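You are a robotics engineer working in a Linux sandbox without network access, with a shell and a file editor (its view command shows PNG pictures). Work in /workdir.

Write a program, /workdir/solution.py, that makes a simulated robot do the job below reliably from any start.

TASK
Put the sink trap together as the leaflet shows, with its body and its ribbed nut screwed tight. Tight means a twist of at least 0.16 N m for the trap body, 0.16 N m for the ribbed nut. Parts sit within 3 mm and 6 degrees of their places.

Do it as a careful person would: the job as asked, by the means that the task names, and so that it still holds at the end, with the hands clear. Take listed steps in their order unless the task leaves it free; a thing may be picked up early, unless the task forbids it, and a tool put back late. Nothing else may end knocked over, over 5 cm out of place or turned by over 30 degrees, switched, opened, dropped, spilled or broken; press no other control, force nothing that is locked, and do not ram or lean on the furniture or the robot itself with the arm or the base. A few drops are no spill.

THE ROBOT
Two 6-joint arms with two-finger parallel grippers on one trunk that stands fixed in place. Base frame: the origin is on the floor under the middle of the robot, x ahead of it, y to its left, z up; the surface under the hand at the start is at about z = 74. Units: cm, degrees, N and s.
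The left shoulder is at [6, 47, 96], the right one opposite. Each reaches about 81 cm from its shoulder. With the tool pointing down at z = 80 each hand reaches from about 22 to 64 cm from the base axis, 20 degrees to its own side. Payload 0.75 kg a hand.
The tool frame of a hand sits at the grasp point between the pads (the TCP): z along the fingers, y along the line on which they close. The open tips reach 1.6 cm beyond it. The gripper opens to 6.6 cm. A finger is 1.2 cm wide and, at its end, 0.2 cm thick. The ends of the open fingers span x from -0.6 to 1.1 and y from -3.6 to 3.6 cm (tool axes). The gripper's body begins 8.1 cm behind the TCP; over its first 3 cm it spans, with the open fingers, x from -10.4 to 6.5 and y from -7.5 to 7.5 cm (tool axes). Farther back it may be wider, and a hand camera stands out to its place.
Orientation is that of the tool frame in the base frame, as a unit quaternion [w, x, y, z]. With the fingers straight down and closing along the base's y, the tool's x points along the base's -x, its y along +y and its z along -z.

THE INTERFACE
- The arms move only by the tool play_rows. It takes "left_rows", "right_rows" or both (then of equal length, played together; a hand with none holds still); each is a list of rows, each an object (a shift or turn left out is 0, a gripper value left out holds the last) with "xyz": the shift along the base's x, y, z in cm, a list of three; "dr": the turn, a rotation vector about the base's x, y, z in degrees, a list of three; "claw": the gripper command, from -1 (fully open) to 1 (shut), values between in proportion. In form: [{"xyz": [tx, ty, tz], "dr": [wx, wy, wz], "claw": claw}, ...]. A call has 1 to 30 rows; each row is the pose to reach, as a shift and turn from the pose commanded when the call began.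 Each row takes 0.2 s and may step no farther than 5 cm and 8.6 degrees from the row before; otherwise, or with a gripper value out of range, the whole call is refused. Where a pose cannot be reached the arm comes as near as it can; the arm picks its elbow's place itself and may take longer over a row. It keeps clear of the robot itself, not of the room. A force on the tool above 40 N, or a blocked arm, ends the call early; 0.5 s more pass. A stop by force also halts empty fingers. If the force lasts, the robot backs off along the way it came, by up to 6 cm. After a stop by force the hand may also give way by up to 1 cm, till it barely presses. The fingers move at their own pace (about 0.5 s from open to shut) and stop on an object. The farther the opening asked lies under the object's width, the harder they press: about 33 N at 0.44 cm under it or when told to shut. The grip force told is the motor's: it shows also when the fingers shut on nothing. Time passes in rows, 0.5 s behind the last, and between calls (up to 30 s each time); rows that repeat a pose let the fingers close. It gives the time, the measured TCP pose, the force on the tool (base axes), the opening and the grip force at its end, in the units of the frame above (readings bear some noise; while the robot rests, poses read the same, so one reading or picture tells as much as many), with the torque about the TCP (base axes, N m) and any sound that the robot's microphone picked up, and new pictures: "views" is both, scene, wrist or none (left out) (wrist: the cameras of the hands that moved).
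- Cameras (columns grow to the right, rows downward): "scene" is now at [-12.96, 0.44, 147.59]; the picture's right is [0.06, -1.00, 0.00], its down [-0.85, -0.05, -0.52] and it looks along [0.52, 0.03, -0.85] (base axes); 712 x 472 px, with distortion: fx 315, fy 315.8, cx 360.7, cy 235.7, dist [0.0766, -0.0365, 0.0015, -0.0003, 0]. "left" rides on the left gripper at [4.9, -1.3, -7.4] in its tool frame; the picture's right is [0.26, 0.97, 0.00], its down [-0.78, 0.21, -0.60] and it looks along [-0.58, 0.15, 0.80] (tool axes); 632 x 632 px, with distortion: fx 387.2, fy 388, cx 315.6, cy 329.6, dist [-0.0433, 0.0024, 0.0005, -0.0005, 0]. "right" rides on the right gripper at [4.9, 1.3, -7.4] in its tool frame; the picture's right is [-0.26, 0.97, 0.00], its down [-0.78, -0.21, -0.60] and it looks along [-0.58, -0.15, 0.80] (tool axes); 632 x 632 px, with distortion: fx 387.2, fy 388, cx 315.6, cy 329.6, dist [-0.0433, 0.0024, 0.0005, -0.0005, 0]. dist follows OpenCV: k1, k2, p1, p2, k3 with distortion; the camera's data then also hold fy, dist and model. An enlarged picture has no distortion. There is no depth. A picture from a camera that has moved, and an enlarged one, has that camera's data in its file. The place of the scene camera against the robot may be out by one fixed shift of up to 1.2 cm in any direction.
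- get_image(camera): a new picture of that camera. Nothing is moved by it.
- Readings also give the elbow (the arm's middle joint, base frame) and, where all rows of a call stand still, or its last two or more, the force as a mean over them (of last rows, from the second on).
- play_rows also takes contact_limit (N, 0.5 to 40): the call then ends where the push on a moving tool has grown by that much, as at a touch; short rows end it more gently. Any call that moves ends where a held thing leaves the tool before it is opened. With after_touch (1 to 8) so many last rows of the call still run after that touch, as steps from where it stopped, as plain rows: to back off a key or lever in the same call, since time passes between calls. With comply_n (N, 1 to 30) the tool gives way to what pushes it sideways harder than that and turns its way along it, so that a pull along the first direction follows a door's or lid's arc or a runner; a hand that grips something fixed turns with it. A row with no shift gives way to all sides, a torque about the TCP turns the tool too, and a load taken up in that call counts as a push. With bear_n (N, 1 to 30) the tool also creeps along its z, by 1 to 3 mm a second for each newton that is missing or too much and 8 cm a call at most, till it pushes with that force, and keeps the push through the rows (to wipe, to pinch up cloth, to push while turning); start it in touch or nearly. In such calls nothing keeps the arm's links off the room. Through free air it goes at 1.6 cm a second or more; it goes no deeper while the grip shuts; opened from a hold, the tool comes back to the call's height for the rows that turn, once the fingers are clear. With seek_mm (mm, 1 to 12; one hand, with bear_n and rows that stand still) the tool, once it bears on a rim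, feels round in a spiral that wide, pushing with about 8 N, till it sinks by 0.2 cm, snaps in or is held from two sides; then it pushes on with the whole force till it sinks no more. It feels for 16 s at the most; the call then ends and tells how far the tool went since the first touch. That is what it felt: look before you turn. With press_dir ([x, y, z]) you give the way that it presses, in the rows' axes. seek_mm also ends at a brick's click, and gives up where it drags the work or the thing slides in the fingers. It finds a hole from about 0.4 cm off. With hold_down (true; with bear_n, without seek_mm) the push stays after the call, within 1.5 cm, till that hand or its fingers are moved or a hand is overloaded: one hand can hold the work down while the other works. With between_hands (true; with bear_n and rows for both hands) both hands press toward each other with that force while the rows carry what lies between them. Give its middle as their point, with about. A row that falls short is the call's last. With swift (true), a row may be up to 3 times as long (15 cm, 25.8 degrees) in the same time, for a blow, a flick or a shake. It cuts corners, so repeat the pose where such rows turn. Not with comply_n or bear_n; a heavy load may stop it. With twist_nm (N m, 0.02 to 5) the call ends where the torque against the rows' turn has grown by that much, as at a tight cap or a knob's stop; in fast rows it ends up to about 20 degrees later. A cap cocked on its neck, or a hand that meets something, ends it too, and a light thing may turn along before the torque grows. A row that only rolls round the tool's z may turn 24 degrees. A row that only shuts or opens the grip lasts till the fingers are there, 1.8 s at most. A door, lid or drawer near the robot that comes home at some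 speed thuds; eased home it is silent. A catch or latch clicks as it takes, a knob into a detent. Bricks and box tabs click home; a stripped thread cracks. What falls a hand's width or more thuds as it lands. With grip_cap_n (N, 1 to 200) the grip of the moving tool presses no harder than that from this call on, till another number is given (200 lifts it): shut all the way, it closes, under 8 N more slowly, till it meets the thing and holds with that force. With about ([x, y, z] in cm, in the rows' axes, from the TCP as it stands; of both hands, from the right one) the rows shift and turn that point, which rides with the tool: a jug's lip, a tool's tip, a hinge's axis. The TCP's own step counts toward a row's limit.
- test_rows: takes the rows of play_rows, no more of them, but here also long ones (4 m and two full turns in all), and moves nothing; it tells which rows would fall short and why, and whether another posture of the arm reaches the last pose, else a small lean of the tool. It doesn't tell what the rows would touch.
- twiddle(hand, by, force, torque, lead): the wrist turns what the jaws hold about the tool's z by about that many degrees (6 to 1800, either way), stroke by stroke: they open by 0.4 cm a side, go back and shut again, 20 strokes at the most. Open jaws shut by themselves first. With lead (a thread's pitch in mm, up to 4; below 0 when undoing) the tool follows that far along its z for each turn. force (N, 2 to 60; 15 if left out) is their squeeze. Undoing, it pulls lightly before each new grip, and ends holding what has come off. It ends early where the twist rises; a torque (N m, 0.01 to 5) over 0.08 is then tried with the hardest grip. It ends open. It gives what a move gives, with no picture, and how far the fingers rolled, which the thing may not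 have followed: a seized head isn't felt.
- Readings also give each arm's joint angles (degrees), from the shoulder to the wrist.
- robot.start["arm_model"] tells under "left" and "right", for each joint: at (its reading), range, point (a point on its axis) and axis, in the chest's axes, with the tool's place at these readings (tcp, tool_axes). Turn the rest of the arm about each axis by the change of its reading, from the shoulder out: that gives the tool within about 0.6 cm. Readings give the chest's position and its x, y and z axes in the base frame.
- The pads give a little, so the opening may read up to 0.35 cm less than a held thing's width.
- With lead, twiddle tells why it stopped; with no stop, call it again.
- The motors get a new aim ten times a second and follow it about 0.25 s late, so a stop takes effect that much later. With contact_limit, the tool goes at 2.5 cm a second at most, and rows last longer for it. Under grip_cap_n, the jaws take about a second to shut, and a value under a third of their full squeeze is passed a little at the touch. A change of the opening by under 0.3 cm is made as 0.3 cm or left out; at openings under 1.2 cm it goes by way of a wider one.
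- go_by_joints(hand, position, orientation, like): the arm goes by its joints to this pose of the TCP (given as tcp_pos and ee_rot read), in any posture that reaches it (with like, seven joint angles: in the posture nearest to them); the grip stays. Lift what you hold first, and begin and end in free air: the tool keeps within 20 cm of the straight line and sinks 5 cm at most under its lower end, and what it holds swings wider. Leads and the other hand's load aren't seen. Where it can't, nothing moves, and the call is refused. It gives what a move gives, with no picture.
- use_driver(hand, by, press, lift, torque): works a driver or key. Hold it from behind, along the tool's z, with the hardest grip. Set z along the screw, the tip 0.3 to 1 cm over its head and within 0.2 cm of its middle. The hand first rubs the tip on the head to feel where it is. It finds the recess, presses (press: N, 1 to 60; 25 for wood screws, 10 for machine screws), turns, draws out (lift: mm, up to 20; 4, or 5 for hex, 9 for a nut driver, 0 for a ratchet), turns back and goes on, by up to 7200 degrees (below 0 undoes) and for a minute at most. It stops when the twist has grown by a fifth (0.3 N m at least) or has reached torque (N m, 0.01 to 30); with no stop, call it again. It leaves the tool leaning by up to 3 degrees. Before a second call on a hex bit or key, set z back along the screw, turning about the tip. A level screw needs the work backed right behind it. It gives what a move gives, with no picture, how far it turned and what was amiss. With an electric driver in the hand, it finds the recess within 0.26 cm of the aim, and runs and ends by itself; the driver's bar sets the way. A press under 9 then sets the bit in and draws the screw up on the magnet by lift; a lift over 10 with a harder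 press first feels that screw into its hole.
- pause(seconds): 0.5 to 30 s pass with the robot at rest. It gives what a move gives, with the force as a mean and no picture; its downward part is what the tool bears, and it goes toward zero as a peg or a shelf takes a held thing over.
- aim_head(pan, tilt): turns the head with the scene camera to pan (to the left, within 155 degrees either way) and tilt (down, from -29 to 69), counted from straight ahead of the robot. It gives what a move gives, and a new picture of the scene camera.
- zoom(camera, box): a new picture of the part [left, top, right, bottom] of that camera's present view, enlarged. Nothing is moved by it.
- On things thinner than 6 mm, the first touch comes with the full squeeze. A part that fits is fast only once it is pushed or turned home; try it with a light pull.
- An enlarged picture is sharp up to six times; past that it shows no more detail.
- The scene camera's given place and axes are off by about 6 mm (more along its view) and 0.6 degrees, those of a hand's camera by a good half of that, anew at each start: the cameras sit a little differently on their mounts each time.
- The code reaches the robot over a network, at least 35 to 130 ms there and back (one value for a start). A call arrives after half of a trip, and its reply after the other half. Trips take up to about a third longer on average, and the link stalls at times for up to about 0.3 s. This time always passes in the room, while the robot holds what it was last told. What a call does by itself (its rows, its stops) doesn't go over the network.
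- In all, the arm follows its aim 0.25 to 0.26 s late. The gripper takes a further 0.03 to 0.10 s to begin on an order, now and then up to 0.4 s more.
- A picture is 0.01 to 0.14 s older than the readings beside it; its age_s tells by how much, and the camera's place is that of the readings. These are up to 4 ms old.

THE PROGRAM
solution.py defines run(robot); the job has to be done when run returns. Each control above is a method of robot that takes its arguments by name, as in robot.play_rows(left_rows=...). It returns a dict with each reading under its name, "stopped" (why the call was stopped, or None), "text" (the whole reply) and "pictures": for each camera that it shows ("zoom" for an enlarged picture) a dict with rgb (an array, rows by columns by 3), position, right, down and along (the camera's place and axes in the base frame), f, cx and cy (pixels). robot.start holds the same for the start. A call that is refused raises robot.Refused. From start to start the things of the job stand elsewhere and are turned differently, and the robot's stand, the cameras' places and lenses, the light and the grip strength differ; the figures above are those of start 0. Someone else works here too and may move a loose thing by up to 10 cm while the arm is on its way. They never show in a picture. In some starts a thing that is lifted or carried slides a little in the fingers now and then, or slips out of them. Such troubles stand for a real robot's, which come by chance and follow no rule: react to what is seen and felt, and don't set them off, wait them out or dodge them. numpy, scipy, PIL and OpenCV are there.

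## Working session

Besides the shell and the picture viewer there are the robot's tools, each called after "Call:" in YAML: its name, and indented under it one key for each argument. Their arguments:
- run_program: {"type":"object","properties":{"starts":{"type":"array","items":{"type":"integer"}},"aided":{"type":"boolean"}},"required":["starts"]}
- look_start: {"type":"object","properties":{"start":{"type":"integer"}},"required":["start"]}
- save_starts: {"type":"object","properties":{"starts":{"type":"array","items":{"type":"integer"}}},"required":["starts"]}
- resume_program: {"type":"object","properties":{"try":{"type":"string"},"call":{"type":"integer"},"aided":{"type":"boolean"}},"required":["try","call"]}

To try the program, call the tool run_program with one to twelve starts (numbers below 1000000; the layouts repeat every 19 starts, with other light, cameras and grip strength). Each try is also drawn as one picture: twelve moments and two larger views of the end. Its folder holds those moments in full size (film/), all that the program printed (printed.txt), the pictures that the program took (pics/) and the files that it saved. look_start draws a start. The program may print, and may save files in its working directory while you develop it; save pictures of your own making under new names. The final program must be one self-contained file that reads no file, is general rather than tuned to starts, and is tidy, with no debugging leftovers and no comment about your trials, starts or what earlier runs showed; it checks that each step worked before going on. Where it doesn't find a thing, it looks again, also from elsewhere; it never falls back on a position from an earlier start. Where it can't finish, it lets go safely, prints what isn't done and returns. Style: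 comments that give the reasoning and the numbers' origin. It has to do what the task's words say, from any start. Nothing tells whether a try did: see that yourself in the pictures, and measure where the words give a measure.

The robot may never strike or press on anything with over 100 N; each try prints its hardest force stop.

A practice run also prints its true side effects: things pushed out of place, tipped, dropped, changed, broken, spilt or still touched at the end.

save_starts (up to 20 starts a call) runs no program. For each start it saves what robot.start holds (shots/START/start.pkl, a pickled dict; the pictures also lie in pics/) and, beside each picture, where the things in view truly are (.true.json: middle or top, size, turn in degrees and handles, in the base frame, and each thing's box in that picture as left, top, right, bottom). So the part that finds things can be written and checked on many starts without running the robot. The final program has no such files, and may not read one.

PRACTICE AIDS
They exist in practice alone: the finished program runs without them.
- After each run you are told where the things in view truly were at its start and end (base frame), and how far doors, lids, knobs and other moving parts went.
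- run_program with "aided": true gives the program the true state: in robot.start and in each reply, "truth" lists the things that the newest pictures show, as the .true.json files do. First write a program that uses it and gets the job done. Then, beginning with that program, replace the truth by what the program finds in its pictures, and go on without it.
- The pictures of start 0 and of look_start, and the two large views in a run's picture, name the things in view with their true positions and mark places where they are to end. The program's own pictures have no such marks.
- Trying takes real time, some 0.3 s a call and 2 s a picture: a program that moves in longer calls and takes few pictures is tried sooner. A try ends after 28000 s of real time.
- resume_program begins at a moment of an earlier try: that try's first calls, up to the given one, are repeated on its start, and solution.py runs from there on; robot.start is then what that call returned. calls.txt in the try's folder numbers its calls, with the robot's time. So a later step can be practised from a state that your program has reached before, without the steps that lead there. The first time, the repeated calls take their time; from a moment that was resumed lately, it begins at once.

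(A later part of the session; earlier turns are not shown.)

```bash
cd /workdir && cat src/g_plan.py src/h_hands.py rec.py
```

```text
# ------------------------------------------------------------------------------------------
# Planning: grips and routes that keep clear of everything.
# ------------------------------------------------------------------------------------------
PINCH = np.array([0.35, 0.0, 1.15])     # the middle of the fingertips, in the tool frame
# Where each part is gripped: its width there and the height on its axis.
GRIPS = {BOWL: (5.8, 3.0), BASKET: (1.0, 6.0), SEAL: (0.34, 0.4), BODY: (3.94, 6.9), PIPE: (3.2, 5.0),
         WASHER: (0.31, 0.48), NUT: (4.92, 1.3), SOCKET: (5.44, 3.5), GRID: (6.0, 1.6), STOPPER: (1.8, 2.6)}
# The rubber rings squash and slide out of a grip across them, so they are pinched by the wall,
# at this radius, with the fingertips level with their underside.
WALLS = {SEAL: 2.73, WASHER: 1.8}


class Trouble(Exception):
    """A step didn't work out."""


def grip_pose(shape, side, slant, wall=1):
    """The tool in a part's frame, slant degrees off its axis, with the fingers closing across it."""
    axes = yaw(side) @ pitch(-slant) @ DOWN
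    return pose(GRIPS[shape][1] * UP + wall * WALLS.get(shape, 0) * axes[:, 1] - axes @ PINCH, axes)


def opening(shape):
    return min(GRIPS[shape][0] + (1.0 if shape in WALLS else 1.6), WIDEST)


def hand(width):
    return fingers_at(width) + [(PALM, np.eye(4))]


def skin(members, at):
    return np.concatenate([apply(at @ place, shape.skin) for shape, place in members])


def gap(members, at, points):
    """From some shapes at a pose to the nearest of some points (9 cm if it is farther)."""
    local, least = apply(inverse(at), points), 9.0
    for shape, place in members:
        near = local[np.square(local - apply(place, shape.centre)).sum(1) < (shape.size + 3) ** 2]
        for solid in shape.solids if len(near) else ():
            least = min(least, solid.distance(apply(inverse(place @ solid.frame), near)).min())
    return least


class Room:
    """All that an arm has to keep clear of, as things stand."""

    def __init__(self, world, arm, leave_out=()):
        self.arm, self.other = arm, arm.other
        parts = [part for part in world.parts.values() if part.found and part.holder is not arm
                 and part not in leave_out]
        links = self.other.chain(self.other.angles)[2]
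        rods = np.r_[np.linspace(links[1], links[2], 12), np.linspace(links[2], links[3], 12)]
        self.points = np.concatenate(
            [skin(part.members, part.pose) for part in parts] + world.rests
            + [skin(hand(self.other.width), self.other.pose)]
            + [rods + 4 * way for way in np.r_[np.eye(3), -np.eye(3)]])
        # The leaflet leans back by 30 degrees from 2 cm behind the board; the wall is 17 cm to the
        # right of the board; the robot's own deck and its arms' bases are at the near side.
        (_, right), (far, _) = world.board
        self.furniture = [Block([(far + 1.5 + x + 0.45 * z, y, TABLE + z) for x in (0, 50)
                                 for y in (-90, 90) for z in (0, 30)]),
                          box((-50, 150), (right - 60, right - 16), (0, 200)),
                          box((-50, 17.5), (-90, 90), (0, 83.5)),
                          box((-10, 16), (37, 57), (0, 100)), box((-10, 16), (-57, -37), (0, 100))]

    def clearance(self, tool, width, load=()):
        """The least gap round the hand and its load.  The fingertips and the load may come down
        to the board, so their height counts 1 cm more."""
        palm, rest = skin([(PALM, np.eye(4))], tool), skin(fingers_at(width) + list(load), tool)
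        return min(palm[:, 2].min() - BOARD, rest[:, 2].min() - BOARD + 1,
                   gap(hand(width) + list(load), tool, self.points),
                   *[piece.distance(np.r_[palm[::3], rest[::3]]).min() for piece in self.furniture])

    def cost(self, tool):
        """How awkward a pose is for the arm: near a limit, or with the forearm rolled, which
        brings more joints and their friction into a fine move."""
        angles = self.arm.solve(tool)
        freedom = self.arm.freedom(angles)
        return np.inf if freedom < 0 else 4 * max(0, 1 - freedom / 12) ** 2 + (angles[3] / 60) ** 2

    def best(self, choices, width, judge=None):
        """Of some (cost, tool pose, ...) the cheapest, once the arm and the clearance are counted."""
        best = (np.inf, None)
        for cost, tool, *rest in sorted([(c[0] + self.cost(c[1]), *c[1:]) for c in choices], key=lambda c: c[0]):
            if cost >= best[0]:
                break
            raised = pose(4 * UP) @ tool
            room = min(self.clearance(tool, width), self.clearance(raised, width))
            if room > 0.4 and self.cost(raised) < np.inf:
                cost += 4 * max(0, 1.3 - room) + 0.3 * max(0, 2.5 - room) + (judge(tool) if judge else 0)
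                best = min(best, (cost, tool, *rest), key=lambda entry: entry[0])
        return best

    def route(self, goal, width, load):
        """A path by the joints to some angles, raised by the shoulder just where it has to be."""
        arm, raising = self.arm, np.array([0, -1.0, 0, 0, 0, 0])
        path = np.array([arm.angles] + arm.by_joints(arm.angles, goal))

        def room(angles):
            return self.clearance(arm.tool(angles), width, load)
        places = np.array([arm.tool(angles)[:3, 3] for angles in path])
        gone = np.r_[0, np.cumsum(np.linalg.norm(np.diff(places, axis=0), axis=1)
                                  + 0.2 * np.abs(np.diff(path[:, 3:], axis=0)).max(1))]
        # 2 cm of room covers the corners that the joints cut; the two ends may have less.
        wanted = np.minimum(2.0, np.minimum(room(path[0]) + 0.4 * gone,
                                            room(path[-1]) + 0.4 * (gone[-1] - gone)) - 0.05)
        lifts = np.zeros(len(path))
        while True:
            smooth = (lifts - 1.2 * np.abs(gone[:, None] - gone)).max(1)
            tight = [i for i in range(len(path)) if room(path[i] + smooth[i] * raising) < wanted[i]]
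            if not tight:
                break
            lifts[tight] = smooth[tight] + 2
            if lifts.max() > 40:
                return None
        corners = [path[0], *(path + smooth[:, None] * raising), path[-1]]
        return [step for a, b in zip(corners, corners[1:])
                for step in np.linspace(a, b, int(abs(b[1] - a[1]) / 3) + 2)[1:]
                ] if smooth.any() else list(path[1:])


# ------------------------------------------------------------------------------------------
# Handling: looking, picking up and putting down.
# ------------------------------------------------------------------------------------------
def load_of(arm):
    return [(arm.load.shape, arm.load.local)] if arm.load else []


def corners_of(part, margin=1.0):
    points = apply(part.pose, part.shape.skin)
    low, high = points.min(0) - margin, points.max(0) + margin
    return np.array([(x, y, z) for x in (low[0], high[0]) for y in (low[1], high[1]) for z in (low[2], high[2])])


class Hands(World):
    def go(self, arm, tool, sinking=False):
        """Take the tool to a pose by a clear route."""
        end = arm.run_up(tool) if sinking else [arm.solve(tool)]
        path = Room(self, arm).route(end[0], arm.width, load_of(arm))
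        if path is None and not arm.other.parked:
            self.park(arm.other)
            return self.go(arm, tool, sinking)
        if path is None:
            raise Trouble("no clear way for the arm")
        arm.parked = False
        if not arm.follow(path + end[1:], sinking):
            raise Trouble(f"the arm was stopped: {arm.stopped}")

    def park(self, arm):
        """Out of the scene camera's sight of the board."""
        if not arm.parked:
            self.go(arm, pose([30, 36 * arm.sign, 105], DOWN))
            arm.parked = True

    def look(self, cameras, parts, points=None, least=0.5):
        """Measure some parts in an enlarged picture from each camera; returns those that were seen."""
        points = np.concatenate([corners_of(part) for part in parts]) if points is None else points
        views = [self.picture(camera, points) for camera in cameras]
        return {part for view in views for part in parts if self.measure(view, part, least)}

    def look_round(self, camera):
        """Measure the parts that a camera's whole picture shows, the nearest first."""
        view = self.picture(camera)
        parts = [part for part in self.parts.values() if part.found
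                 and view.shows(view.project(apply(part.pose, part.pivot)), 25)[0]]
        parts.sort(key=lambda part: length(apply(part.pose, part.pivot) - view.place))
        return view, {part: self.measure(view, part) for part in parts}

    def calibrate(self, arm):
        """The arm's offsets and its camera's mount are learnt from safely above the parts."""
        (near, right), (far, left) = self.board
        for number, (x, y, z, side, slant) in enumerate(((12, 20, 95, -35, 15), (14, 6, 93, -55, 30),
                                                         (16, 26, 92, 20, 5))):
            tool = pose([near + x, (left + right) / 2 + y * arm.sign, z],
                        yaw(side * arm.sign) @ pitch(-slant) @ DOWN)
            if arm.freedom(arm.solve(tool)) > 3:
                self.go(arm, tool)
                view, _ = self.look_round(arm.camera)
                if number == 0:
                    self.measure(view, arm.fingers)
        self.park(arm)

    def observe_from(self, arm, point):
        """Put an idle hand's camera where it sees a point from the side."""
        room, choices = Room(self, arm), []
        towards = bearing(point - arm.shoulder)
        # The point is to show 10 degrees under the picture's middle, below the fingers.
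        sight = arm.camera.local[:3, :3] @ unit([0, 0.18, 1])
        for side, slant, distance in itertools.product((-45, -30, -15, 0, 15, 30, 45), (20, 30, 40), (25, 30)):
            axes = yaw(towards + side) @ pitch(-slant) @ DOWN
            tool = pose(point - axes @ (sight * distance + arm.camera.local[:3, 3]), axes)
            look = bearing(axes @ sight) - bearing(arm.other.pose[:3, 2] + arm.other.pose[:3, 0] * -0.6)
            choices.append((abs(abs(wrap(look)) - 90) / 30 + abs(slant - 40) / 20 + (distance - 25) / 10, tool))
        choices = [choice for choice in choices if room.cost(choice[1]) < np.inf
                   and room.clearance(choice[1], arm.width) > 2.5]
        if choices:
            self.go(arm, min(choices, key=lambda choice: choice[0] + 0.3 * room.cost(choice[1]))[1])
        return bool(choices)

    def lower(self, arm, tool, point=PINCH, **options):
        """Come down on a pose of the tool from above, with a point of the tool on its mark."""
        return arm.glide(apply(tool, point), point, **options)

    def rise(self, arm, height):
        arm.follow(arm.straight(arm.pose, pose(height * UP) @ arm.pose))

    def pick(self, part, arm, grip):
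        shape = part.shape
        arm.open_to(opening(shape))
        top = apply(part.pose, shape.skin)[:, 2].max()
        above = top + 2.0 - apply(part.pose @ grip, PINCH)[2]
        for height in (above + 2, above - 0.7):
            self.go(arm, pose(height * UP) @ part.pose @ grip, sinking=True)
            if not self.look([arm.camera], [part]):
                raise Trouble(f"the {shape.name} isn't where it was")
        tool = part.pose @ grip
        self.lower(arm, tool, within=0.06)
        if length(apply(arm.pose, PINCH) - apply(tool, PINCH)) > 0.45:
            raise Trouble(f"the hand met something at the {shape.name}")
        self.close(part, arm)

    def close(self, part, arm):
        arm.open_to(0.0)
        # The fingers centre the part, and a ring's far side tips up by some 5 degrees.
        local = inverse(arm.pose) @ part.pose
        aside = apply(local, GRIPS[part.shape][1] * UP)[1]
        local[1, 3] += np.sign(aside) * WALLS.get(part.shape, 0) - aside
        spread = [0.15, 0.05, 0.15, 1.5, 2.5, 1.5]
        if part.shape in WALLS:
            local, spread = about(PINCH, [-5 * np.sign(aside), 0, 0]) @ local, [0.15, 0.05, 0.1, 4, 3, 3]
        part.local, part.carrier, part.holder, arm.load = local, arm, arm, part
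        self.belief.forget(part, spread, PINCH)

    def release(self, arm, support=None, spread=(0.1, 0.1, 0.02, 0.1, 0.1, 1.0), at=None):
        part = arm.load
        at = part.pose if at is None else at
        arm.open_to(opening(part.shape))
        part.local = inverse(support.pose) @ at if support else at
        part.carrier, part.holder, arm.load = support, None, None
        self.belief.forget(part, spread)
# ---- dev only: recorder / replayer
import pickle, os, glob, io, time as _time
np.set_printoptions(precision=2,suppress=True,linewidth=220)
def LOG(*a): print(*a,file=open('out.txt','a'))
class Rec:
    def __init__(s,robot):
        s.r=robot; s.start=robot.start; s.Refused=robot.Refused; s.log=[]; s.truth={}; s.n=0; s.t=0; s.keep('start',{},robot.start)
    def keep(s,name,kw,r):
        c=dict(r); c['pictures']={k:{a:b for a,b in p.items() if a!='rgb'} for k,p in r.get('pictures',{}).items()}
        s.log.append((name,kw,c)); s.t=r.get('time_s',s.t)
        for t in r.get('truth') or []: s.truth[t['name'].split()[-1]]=dict(t,n=s.n)
    def __getattr__(s,name):
        def call(**kw):
            s.n+=1; r=getattr(s.r,name)(**kw); s.keep(name,kw,r); return r
        return call
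    def save(s): pickle.dump(s.log,open('log.pkl','wb'))
def truepose(t):
    c=np.array(t['centre'])
    if not t['name'].endswith('body') or t['tilt']<45: return pose([c[0],c[1],t['foot_top_z'][0]])
    A=yaw(t['yaw'])@turn([90,0,0])@yaw(-11)
    return pose(c-A@[1.43,0,4],A)
def _named():
    d={k:v for k,v in globals().items() if isinstance(v,(Shape,type))}
    d['F1'],d['F-1']=FINGERS[1],FINGERS[-1]; return d
def checkpoint(W,label,extra=None):
    """state for resume_program; ends with a pause so that its time stamps the call"""
    W.arms[0].call(W.robot.pause,seconds=0.5)
    ids={id(v):k for k,v in _named().items() if not isinstance(v,type) or v.__module__==World.__module__}; ids[id(W.robot)]='robot'
    class P(pickle.Pickler):
        def persistent_id(s,o): return ids.get(id(o))
        def reducer_override(s,o):
            if id(type(o)) in ids and not isinstance(o,type):
                d=dict(o.__dict__)
                if isinstance(o,View): d['_edges']={}; d['rgb']=None
                if isinstance(o,Arm): d['reply']=None
                return object.__new__,(type(o),),d
            return NotImplemented
    r=W.robot; key='%.2f_%.2f_%.2f'%(r.t,*r.log[-1][2]['left_tcp_pos'][:2])
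    os.makedirs('/workdir/states',exist_ok=True) if False else None
    P(open(f'state_{key}.pkl','wb')).dump((W,label,extra,r.truth,r.n)); LOG('== checkpoint',label,'t',r.t,'n',r.n)
def restore(robot):
    if not robot.start.get('time_s'): return None,None,None
    key='%.2f_%.2f_%.2f'%(robot.start['time_s'],*robot.start['left_tcp_pos'][:2]); fs=sorted(glob.glob(f'/workdir/runs/*/state_{key}.pkl'))
    if not fs: fs=sorted(glob.glob('/workdir/runs/*/state_%.2f_*.pkl'%robot.start['time_s']))
    d=_named(); d['robot']=robot
    class U(pickle.Unpickler):
        def persistent_load(s,k): return d[k]
    W,label,extra,T,n=U(open(fs[-1],'rb')).load(); robot.truth={**T,**robot.truth}; robot.n=n
    for a in W.arms: a.note(robot.start)
    return W,label,extra
def draw(view,things,name):
    im=cv2.cvtColor(view.rgb,cv2.COLOR_RGB2BGR)
    for t,others in things:
        for u,v in t.outline(view,others)[1]: cv2.circle(im,(int(u*8),int(v*8)),6,(0,0,255),-1,16,3)
    cv2.imwrite(name,im)
_measure=World.measure
def _m(self,view,part,least=0.5):
    before=part.pose; ok=_measure(self,view,part,least); view.pose=view.camera.pose
    d=Thing(part.members,before).motion_to(part.pose)
    LOG('   m',self.robot.n,view.camera.name,part.shape.name,'+' if ok else '-','%.2f/%.0f'%(part.match,part.surprise),d[:3],'rot %.1f lean %.1f'%(length(d[3:]),lean(part.pose)),part.pose[:3,3])
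    view.drawn=getattr(view,'drawn',[])+[part]
    if DRAW: draw(view,[(p.thing(),self.in_the_way(view.camera,p)) for p in view.drawn],'m%03d.jpg'%self.robot.n)
    return ok
World.measure=_m; DRAW=True
_glide=Arm.glide
def _g(self,goal,point=(0,0,0),**k):
    self.trace=[]; ok=_glide(self,goal,point,**k); A=yaw(self.angles[0])
    LOG('   glide',self.robot.n,ok,*['%.0f,%.0f,%.0f(%.0f|%.0f)'%(*(100*m@A),100*b,F[2]) for m,s,b,F in self.trace],'END %.0f,%.0f,%.0f'%(*(100*(goal-apply(self.pose,point))@A),),'slack %.2f'%self.slack)
    return ok
Arm.glide=_g
def survey_truth(W):
    W.picture(W.scene); T=W.robot.truth; c=np.array(T['board']['centre'])
    W.board=np.array([c[:2]-[16,43],c[:2]+[16,43]])
    for s,p in W.parts.items():
        p.local=truepose(T[s.name]); p.found=True; W.belief.forget(p,[.1,.1,.02,.1,.1,.1] if s is not BODY else [.15]*3+[2]*3)
        if s in (SEAL,WASHER): W.rests.append(p.pose[:3,3]+[(x,y*.42*s.radius,-.1) for x in np.linspace(-1,1,9)*(s.radius+1) for y in(-1,1)])
```

```bash
cd /workdir && cat pc.py p3.py p4.py p5.py p6.py an.py last.sh build.py mont.py
```

```text
def plan(W,part,target,slants=(-30,-15,0,15,25,35,45),liked=28):
    best=(np.inf,); sh=part.shape
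    for arm in W.arms:
        room=Room(W,arm,[part])
        for slant in slants:
          for wall in ((1,-1) if sh in WALLS else (1,)):
            c1=room.best([(abs(slant-liked)/20,part.pose@grip_pose(sh,s,slant,wall),s) for s in range(0,360,15)],opening(sh))
            if c1[0]>=best[0]: continue
            c2=Room(W,arm,[p for p in W.parts.values() if p.fitted or p is part]).best([(0,target@grip_pose(sh,s,slant,wall),s) for s in range(0,360,15)],opening(sh))
            if c1[0]+c2[0]<best[0]: best=(c1[0]+c2[0],arm,grip_pose(sh,c1[2],slant,wall),target@pose(axes=yaw(c2[2]-c1[2])),slant,c1[2],c2[2],wall)
    LOG('plan',part.shape.name,best[0],best[1].side,best[4:]); return best[1:4]
def run(robot):
    robot=Rec(robot)
    try: probe(robot)
    finally: robot.save()
def upright(at): return about(at[:3,3],swing(at[:3,2],UP))@at
def carry(W,arm,target,height):
    part=arm.load; W.go(arm,pose(height*UP)@target@inverse(part.local),sinking=True)

def tr(W,name):
    t=W.robot.truth[name]; return name,t['centre'],t['tilt'],t['yaw'],t['foot_top_z']
def snap(W,cam,pts,name=None):
    v=W.picture(cam,pts); cv2.imwrite('m%03d.jpg'%W.robot.n,v.rgb[...,::-1]); return v
def refind(W,part):
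    part.carrier=part.holder=None; part.local=truepose(W.robot.truth[part.shape.name]); W.belief.forget(part,[.1,.1,.02,.1,.1,.1])
    for a in W.arms:
        if a.load is part: a.load=None

def hooked(W,arm,support,top,tube,inner,tilt=8,over=.15):
    """tool pose + far point (tool frame) + pull direction"""
    ring=arm.load; out=heading(bearing(apply(support.pose,top*UP)-arm.shoulder)); ac=np.cross(UP,out)
    near=apply(inverse(ring.local),PINCH)*[1,1,0]; near=unit(near)
    way=ac*np.sign(ac@(ring.want[:3,:3]@near))
    axes=turn(-tilt*np.cross(UP,way))@yaw(bearing(way)-bearing(near))
    far=apply(ring.local,-inner*near)
    T=pose(axes=axes)@inverse(ring.local)
    tips=skin(fingers_at(arm.width),T); C=apply(support.pose,top*UP)
    sh=C-tube*way-apply(T,far); sh[2]=C[2]+over-tips[:,2].min()
    return pose(sh)@T,far,way
def hook(W,arm,support,top,tube,inner,pull=.08,side=0,tilt=8):
    ring=arm.load
    T,far,way=hooked(W,arm,support,top,tube,inner,tilt); W.go(arm,pose(2*UP-.3*way)@T,sinking=True)
    if arm.other.parked: W.observe_from(arm.other,apply(support.pose,top*UP))
    pts=apply(support.pose,[(x,y,top+z) for x in(-3.5,3.5) for y in(-3.5,3.5) for z in(-5,3)])
    W.look([arm.camera,arm.other.camera],[ring,support],pts)
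    T,far,way=hooked(W,arm,support,top,tube,inner,tilt); T=pose(side*np.cross(UP,way))@T
    arm.follow(arm.run_up(pose(1.3*UP-.3*way)@T),sinking=True)
    arm.glide(apply(T,far)-.3*way+.05*UP,far,within=.08)
    arm.sidestep(apply(T,far)+pull*way,far)
    W.look([arm.camera,arm.other.camera],[ring,support],pts)
    rel=apply(ring.pose,inverse(ring.local)[:3,:3]@far+inverse(ring.local)[:3,3])-apply(support.pose,top*UP)
    LOG('hooked: far edge along',rel@way+tube,'side',rel@np.cross(UP,way),'z',rel[2],'lean',lean(ring.pose),tr(W,ring.shape.name),tr(W,support.shape.name))
    W.release(arm,support); snap(W,arm.other.camera,pts); W.rise(arm,3); snap(W,arm.other.camera,pts); snap(W,arm.camera,pts)
    LOG(tr(W,ring.shape.name),tr(W,support.shape.name))

def plan_lying(W,part,target):
    best=(np.inf,); sh=part.shape; up=part.pose[2,:3]; s0=bearing(up)
    for arm in W.arms:
        room=Room(W,arm,[part]); room2=Room(W,arm,[p for p in W.parts.values() if p.fitted or p is part])
        for slant in (25,35,45,55,65,75,90):
          for sg in (1,-1):
            ch=[(abs(slant-45)/20+abs(d)/15,part.pose@grip_pose(sh,s0+d+(0 if sg<0 else 180),sg*slant),s0+d+(0 if sg<0 else 180)) for d in (0,-10,10,-20,20)]
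            c1=room.best(ch,opening(sh))
            if c1[0]>=best[0]: continue
            c2=room2.best([(0,target@grip_pose(sh,s,sg*slant),s) for s in range(0,360,15)],opening(sh))
            LOG(arm.side,sg*slant,c1[0],c2[0])
            if c1[0]+c2[0]<best[0]: best=(c1[0]+c2[0],arm,grip_pose(sh,c1[2],sg*slant),target@pose(axes=yaw(c2[2]-c1[2])),sg*slant,c1[2],c2[2])
    LOG('plan',part.shape.name,best[0],best[1].side,best[4:]); return best[1:4]
def aligned(part,support,want,z):
    """the part's pose on the support's axis at height z, keeping the planned spin"""
    A=turn(swing(want[:3,2],support.pose[:3,2]))@want[:3,:3]
    return pose(apply(support.pose,z*UP),A)
def insert(W,arm,support,top,seat,off=(0,0,0),hover=1.5,stop=None,give=.45):
    part=arm.load; T=lambda z: pose(off)@aligned(part,support,part.want,z)@inverse(part.local)
    W.go(arm,T(top+hover+.5),sinking=True)
    if arm.other.parked: W.observe_from(arm.other,apply(support.pose,top*UP))
    pts=np.r_[corners_of(part,.5),apply(support.pose,[(x,y,top-5) for x in(-3.3,3.3) for y in(-3.3,3.3)])]
    W.look([arm.camera,arm.other.camera],[part,support],pts)
    arm.follow(arm.run_up(T(top+hover)),sinking=True)
    pt=apply(part.local,[0,0,0]); arm.glide(apply(T(top+.25),pt),pt)
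    W.look([arm.camera,arm.other.camera],[part,support],pts)
    rel=inverse(support.pose)@part.pose; LOG('before',part.pose[:3,3]-apply(support.pose,top*UP),'lean',lean(rel))
    pt=apply(part.local,[0,0,0]); ok=arm.glide(apply(T(seat),pt),pt,give=give)
    W.look([arm.other.camera],[part,support],pts)
    rel=inverse(support.pose)@part.pose; LOG('after',ok,rel[:3,3],'lean',lean(rel),tr(W,part.shape.name),tr(W,support.shape.name),arm.force)
    return pts
def over(W,arm,part,roll,h=None):
    """vertical tool on the part's axis with the roll joint at this angle"""
    A=turn(swing(UP,part.pose[:3,2]))@DOWN; p=apply(part.pose,(h or GRIPS[part.shape][1])*UP)
    T=pose(p-A@[0.1,0,PINCH[2]],A); q=arm.solve(T); A=A@yaw(roll-q[5])
    return pose(p-A@[0.1,0,PINCH[2]],A)
def st(W,arm,*names):
    snap(W,arm.other.camera,W.pts); LOG('  q',arm.read,'p',arm.pose[:3,3],'F',arm.force,'T',arm.torque,arm.width,arm.stopped,'\n     ',*[tr(W,n) for n in names])
def tau(arm):
    J=arm.jacobian(arm.read,arm.read_pose[:3,3]); J[:3]*=180/np.pi/100
    return J.T@np.r_[arm.force,arm.torque]
def s2(W,arm,*names):
    W.picture(W.scene,W.pts) if 0 else None
    LOG('  q5 %.1f'%arm.read[5],'p',arm.pose[:3,3],'F',arm.force,'tau',tau(arm),'lag',arm.command-arm.read,arm.width,(arm.stopped or '')[:20],*[(W.robot.truth[n]['yaw'],W.robot.truth[n]['tilt'],W.robot.truth[n]['foot_top_z'][0],W.robot.truth[n]['centre'][:2] if n=='bowl' else '') for n in names])
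def plan(W,part,target,slants=(-30,-15,0,15,25,35,45),liked=28):
    best=(np.inf,)
    for arm in W.arms:
        room=Room(W,arm,[part])
        for slant in slants:
            c1=room.best([(abs(slant-liked)/20,part.pose@grip_pose(part.shape,s,slant),s) for s in range(0,360,15)],opening(part.shape))
            if c1[0]>=best[0]: continue
            c2=room.best([(0,target@grip_pose(part.shape,s,slant),s) for s in range(0,360,15)],opening(part.shape))
            if c1[0]+c2[0]<best[0]: best=(c1[0]+c2[0],arm,grip_pose(part.shape,c1[2],slant),target@pose(axes=yaw(c2[2]-c1[2])),slant,c1[2],c2[2])
    LOG('plan',part.shape.name,best[0],best[1].side,best[4:]); return best[1:4]
def run(robot):
    robot=Rec(robot)
    try: probe(robot)
    finally: robot.save()
def upright(at): return about(at[:3,3],swing(at[:3,2],UP))@at
def carry(W,arm,target,height):
    part=arm.load; W.go(arm,pose(height*UP)@target@inverse(part.local),sinking=True)
def probe(robot):
    W,label,_=restore(robot)
    if W is None:
        W=Hands(robot)
        for a in W.arms: a.follow(a.by_joints(a.angles,a.solve(pose([30,36*a.sign,105],DOWN)))); a.parked=True
        survey_truth(W)
        for a in W.arms: W.calibrate(a); LOG(a.side,a.offset.value)
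        checkpoint(W,'calibrated')
    P=W.parts; bowl=P[BOWL]
    target=pose([34,-1,BOARD])
    arm,grip,target=plan(W,bowl,target)
    W.pick(bowl,arm,grip); LOG('width',arm.width)
    W.rise(arm,1.5); W.look(arm.camera,[bowl]); LOG(bowl.local[:3,3],(inverse(grip))[:3,3])
    carry(W,arm,target,1.5); W.look(arm.camera,[bowl])
    arm.glide(target[:3,3]-.1*UP,bowl.local[:3,3],within=.2)
    at=upright(bowl.pose); at[2,3]=BOARD; W.release(arm,at=at); W.rise(arm,5); W.look(arm.camera,[bowl]); W.park(arm)
    checkpoint(W,'bowl')
    part=P[BASKET]; arm,grip,target=plan(W,part,bowl.pose@pose(.35*UP))
    W.pick(part,arm,grip); LOG('width',arm.width)
    W.rise(arm,1.5); W.look(arm.camera,[part]); LOG(part.local[:3,3],(inverse(grip))[:3,3])
    carry(W,arm,target,5.25+1.5); W.observe_from(arm.other,bowl.pose[:3,3]+6*UP)
    W.look(arm.camera,[part,bowl]); W.look(arm.other.camera,[part,bowl])
    arm.glide(apply(bowl.pose,.35*UP),part.local[:3,3],within=.06)
    W.look(arm.other.camera,[part,bowl])
    W.release(arm,bowl,[.1,.1,.1,1,1,1]); W.rise(arm,4); W.look(arm.other.camera,[part,bowl]); W.look(arm.camera,[part,bowl]); W.park(arm.other)
    checkpoint(W,'basket')
    part=P[SEAL]; arm,grip,target=plan(W,part,bowl.pose@pose(4.6*UP))
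    W.pick(part,arm,grip,squeeze=-.3)
    for w in (5.75,5.45,5.15):
        arm.open_to(w); LOG('width',w,arm.width,arm.reply[arm.side+'_grasp_force']); W.look(arm.camera,[part])
    W.rise(arm,1.5); W.look(arm.camera,[part])
    arm.open_to(0); LOG('width',arm.width,arm.reply[arm.side+'_grasp_force']); W.look(arm.camera,[part])
def probe(robot):
    W,label,_=restore(robot); P=W.parts; part=P[SEAL]; bowl=P[BOWL]; bowl.fitted=P[BASKET].fitted=True
    if label=='basket':
        arm,grip,part.want=plan(W,part,bowl.pose@pose(5.7*UP),slants=(0,10,20),liked=8)
        W.pick(part,arm,grip); LOG('width',arm.width); W.rise(arm,1.5); W.look(arm.camera,[part])
        checkpoint(W,'seal held')
    arm=part.holder
    hook(W,arm,bowl,5.6,2.5,2.56)
    part.local=pose(4.2*UP); W.belief.forget(part,[.05,.05,.1,2,2,2]); W.look(arm.other.camera,[part,bowl]); part.fitted=True
    W.park(arm.other); checkpoint(W,'seal')
def probe(robot):
    W,label,_=restore(robot); P=W.parts; part=P[BODY]; bowl=P[BOWL]
    if label=='seal':
        for a in W.arms: W.belief.loosen(a.camera,[.15]*3+[.15]*3); W.belief.loosen(a.offset,.2)
        W.belief.loosen(bowl,[.1,.1,0,0,0,0]); W.belief.loosen(P[SEAL],[.1,.1,.1,0,0,0])
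        arm=W.arms[0]; arm.open_to(6.6); W.measure(W.picture(arm.camera),arm.fingers)
        arm,grip,part.want=plan_lying(W,part,bowl.pose@pose(5.2*UP))
        W.pick(part,arm,grip); LOG('width',arm.width); W.rise(arm,1.5); W.look([arm.camera],[part])
        checkpoint(W,'body held')
    arm=part.holder
    pts=insert(W,arm,bowl,5.6,4.6)
    checkpoint(W,'body on')
    W.release(arm,bowl,[.05,.05,.1,1,1,1]); snap(W,arm.other.camera,pts); LOG(tr(W,'body'))
    arm.follow(arm.straight(arm.pose,arm.pose@pose([0,0,-4]))); W.look([arm.camera,arm.other.camera],[part,bowl],pts); LOG(tr(W,'body'),part.local[:3,3])
    checkpoint(W,'body loose')
def probe(robot):
    W,label,_=restore(robot); P=W.parts; part=P[BODY]; bowl=P[BOWL]; arm=W.arms[0]
    W.pts=apply(bowl.pose,[(x,y,z) for x in(-4,4) for y in(-4,4) for z in(0,15)]); N=('body','bowl')
    q0=arm.read.copy()
    for stroke in range(5):
        arm.open_to(0); s2(W,arm,*N); c0=arm.command.copy()
        for k in range(3):
            arm.send([arm.command+[0,.5,.3,0,0,0]]*2); s2(W,arm,*N)
        for k in range(4):
            ok=arm.send([arm.command+[0,0,0,0,0,60]+.05*arm.sinking(arm.angles)]*2,twist_nm=.3); s2(W,arm,*N)
            if not ok: break
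        snap(W,arm.other.camera,W.pts)
        arm.send([arm.read+arm.droop]*2); s2(W,arm,*N); arm.open_to(5.5); s2(W,arm,*N)
        if not ok: break
        arm.follow([np.r_[arm.angles[:5],q0[5]]]); LOG('back'); s2(W,arm,*N)
import pickle,sys,glob,types
src=''.join(open(f).read() for f in sorted(glob.glob('/workdir/src/*.py'))); exec(src)
np.set_printoptions(precision=2,suppress=True,linewidth=220)
def arms(L):
    r=types.SimpleNamespace(start=dict(L[0][2])); r.start.setdefault('chest position',[0,0,96]); b=Belief()
    return {s:Arm(r,s,b) for s in('left','right')}
def show(run,side,a0,a1):
    L=pickle.load(open(glob.glob(f'/workdir/runs/{run}*/log.pkl')[0],'rb')); A=arms(L)[side]; prev=None
    for i in range(a0,min(a1,len(L))):
        n,k,r=L[i]
        if 'left_tcp_pos' not in r: continue
        A.note(r); rows=k.get(side+'_rows') or [{}]
        print(i,n[:5],r['time_s'],len(rows),np.array(rows[-1].get('xyz',[0,0,0]),float),rows[-1].get('claw',''),'|',A.read_pose[:3,3],A.read-prev if prev is not None else A.read,A.force,A.torque,A.width,r[side+'_grasp_force'],r['stopped'] or ''); prev=A.read

import json,os
def views(run):
    """(call no, camera, View) of each picture of a run"""
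    d=glob.glob(f'/workdir/runs/{run}*')[0]; L=pickle.load(open(d+'/log.pkl','rb')); fs=sorted(glob.glob(d+'/pics/*.json')); out=[]; last=L[0][2]
    js=[(f,json.load(open(f))) for f in fs]
    for i,(n,k,r) in enumerate(L):
        if 'left_tcp_pos' in r: last=r
        for c,p in r['pictures'].items():
            for f,j in js:
                if np.allclose(j['position'],p['position']) and abs(j['cx']-p['cx'])<.01 and j.get('age_s')==p.get('age_s') and f.endswith(c+'.json'):
                    out.append((i,k.get('camera',c),dict(p,file=f[:-4]+'png'),last)); break
    return out
def load(p): return View(dict(p,rgb=cv2.imread(p['file'])[...,::-1]))
def rewarp(v,f=700,size=700):
    K=np.array([[v.focal[0],0,v.centre[0]],[0,v.focal[1],v.centre[1]],[0,0,1]]); N=np.array([[f,0,size/2],[0,f,size/2],[0,0,1]])
    return cv2.warpPerspective(v.rgb[...,::-1],N@np.linalg.inv(K),(size,size))
if __name__=='__main__': show(sys.argv[1],sys.argv[2],int(sys.argv[3]),int(sys.argv[4]))
#!/bin/bash
# last.sh [cols scale] : log of the newest run + montage of its m*.jpg
d=$(ls -d /workdir/runs/* | tail -1); cd $d; echo $d; cut -c1-${W:-190} out.txt | tail -${N:-70}
python3 /workdir/mont.py /workdir/v/m1.png ${1:-5} ${2:-0.5} $(ls m*.jpg | tail -${3:-20})
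import sys,glob
# python3 build.py [devfile]  -> solution.py
src=''.join(open(f).read() for f in sorted(glob.glob('/workdir/src/*.py')))
for f in sys.argv[1:]: src+='\n\n'+open(f).read()
open('/workdir/solution.py','w').write(src)
compile(src,'solution.py','exec'); print(len(src.split('\n')),'lines')
import cv2, numpy as np, sys
def mont(files, out, cols, scale=1.0, labels=None, crop=None):
    ims=[]
    for i,f in enumerate(files):
        im=cv2.imread(f) if isinstance(f,str) else f.copy()
        if crop: im=im[crop[1]:crop[3],crop[0]:crop[2]].copy()
        if scale!=1: im=cv2.resize(im,None,fx=scale,fy=scale,interpolation=cv2.INTER_AREA if scale<1 else cv2.INTER_CUBIC)
        t=labels[i] if labels else (f.split('/')[-1][:-4] if isinstance(f,str) else str(i))
        cv2.putText(im,str(t),(3,14),0,0.5,(0,255,255),1)
        ims.append(im)
    H=max(i.shape[0] for i in ims); W=max(i.shape[1] for i in ims)
    rows=(len(ims)+cols-1)//cols
    M=np.zeros((rows*H,cols*W,3),np.uint8)
    for k,im in enumerate(ims):
        M[k//cols*H:k//cols*H+im.shape[0],k%cols*W:k%cols*W+im.shape[1]]=im
    cv2.imwrite(out,M)
if __name__=='__main__':
    mont(sys.argv[4:],sys.argv[1],int(sys.argv[2]),float(sys.argv[3]))
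```

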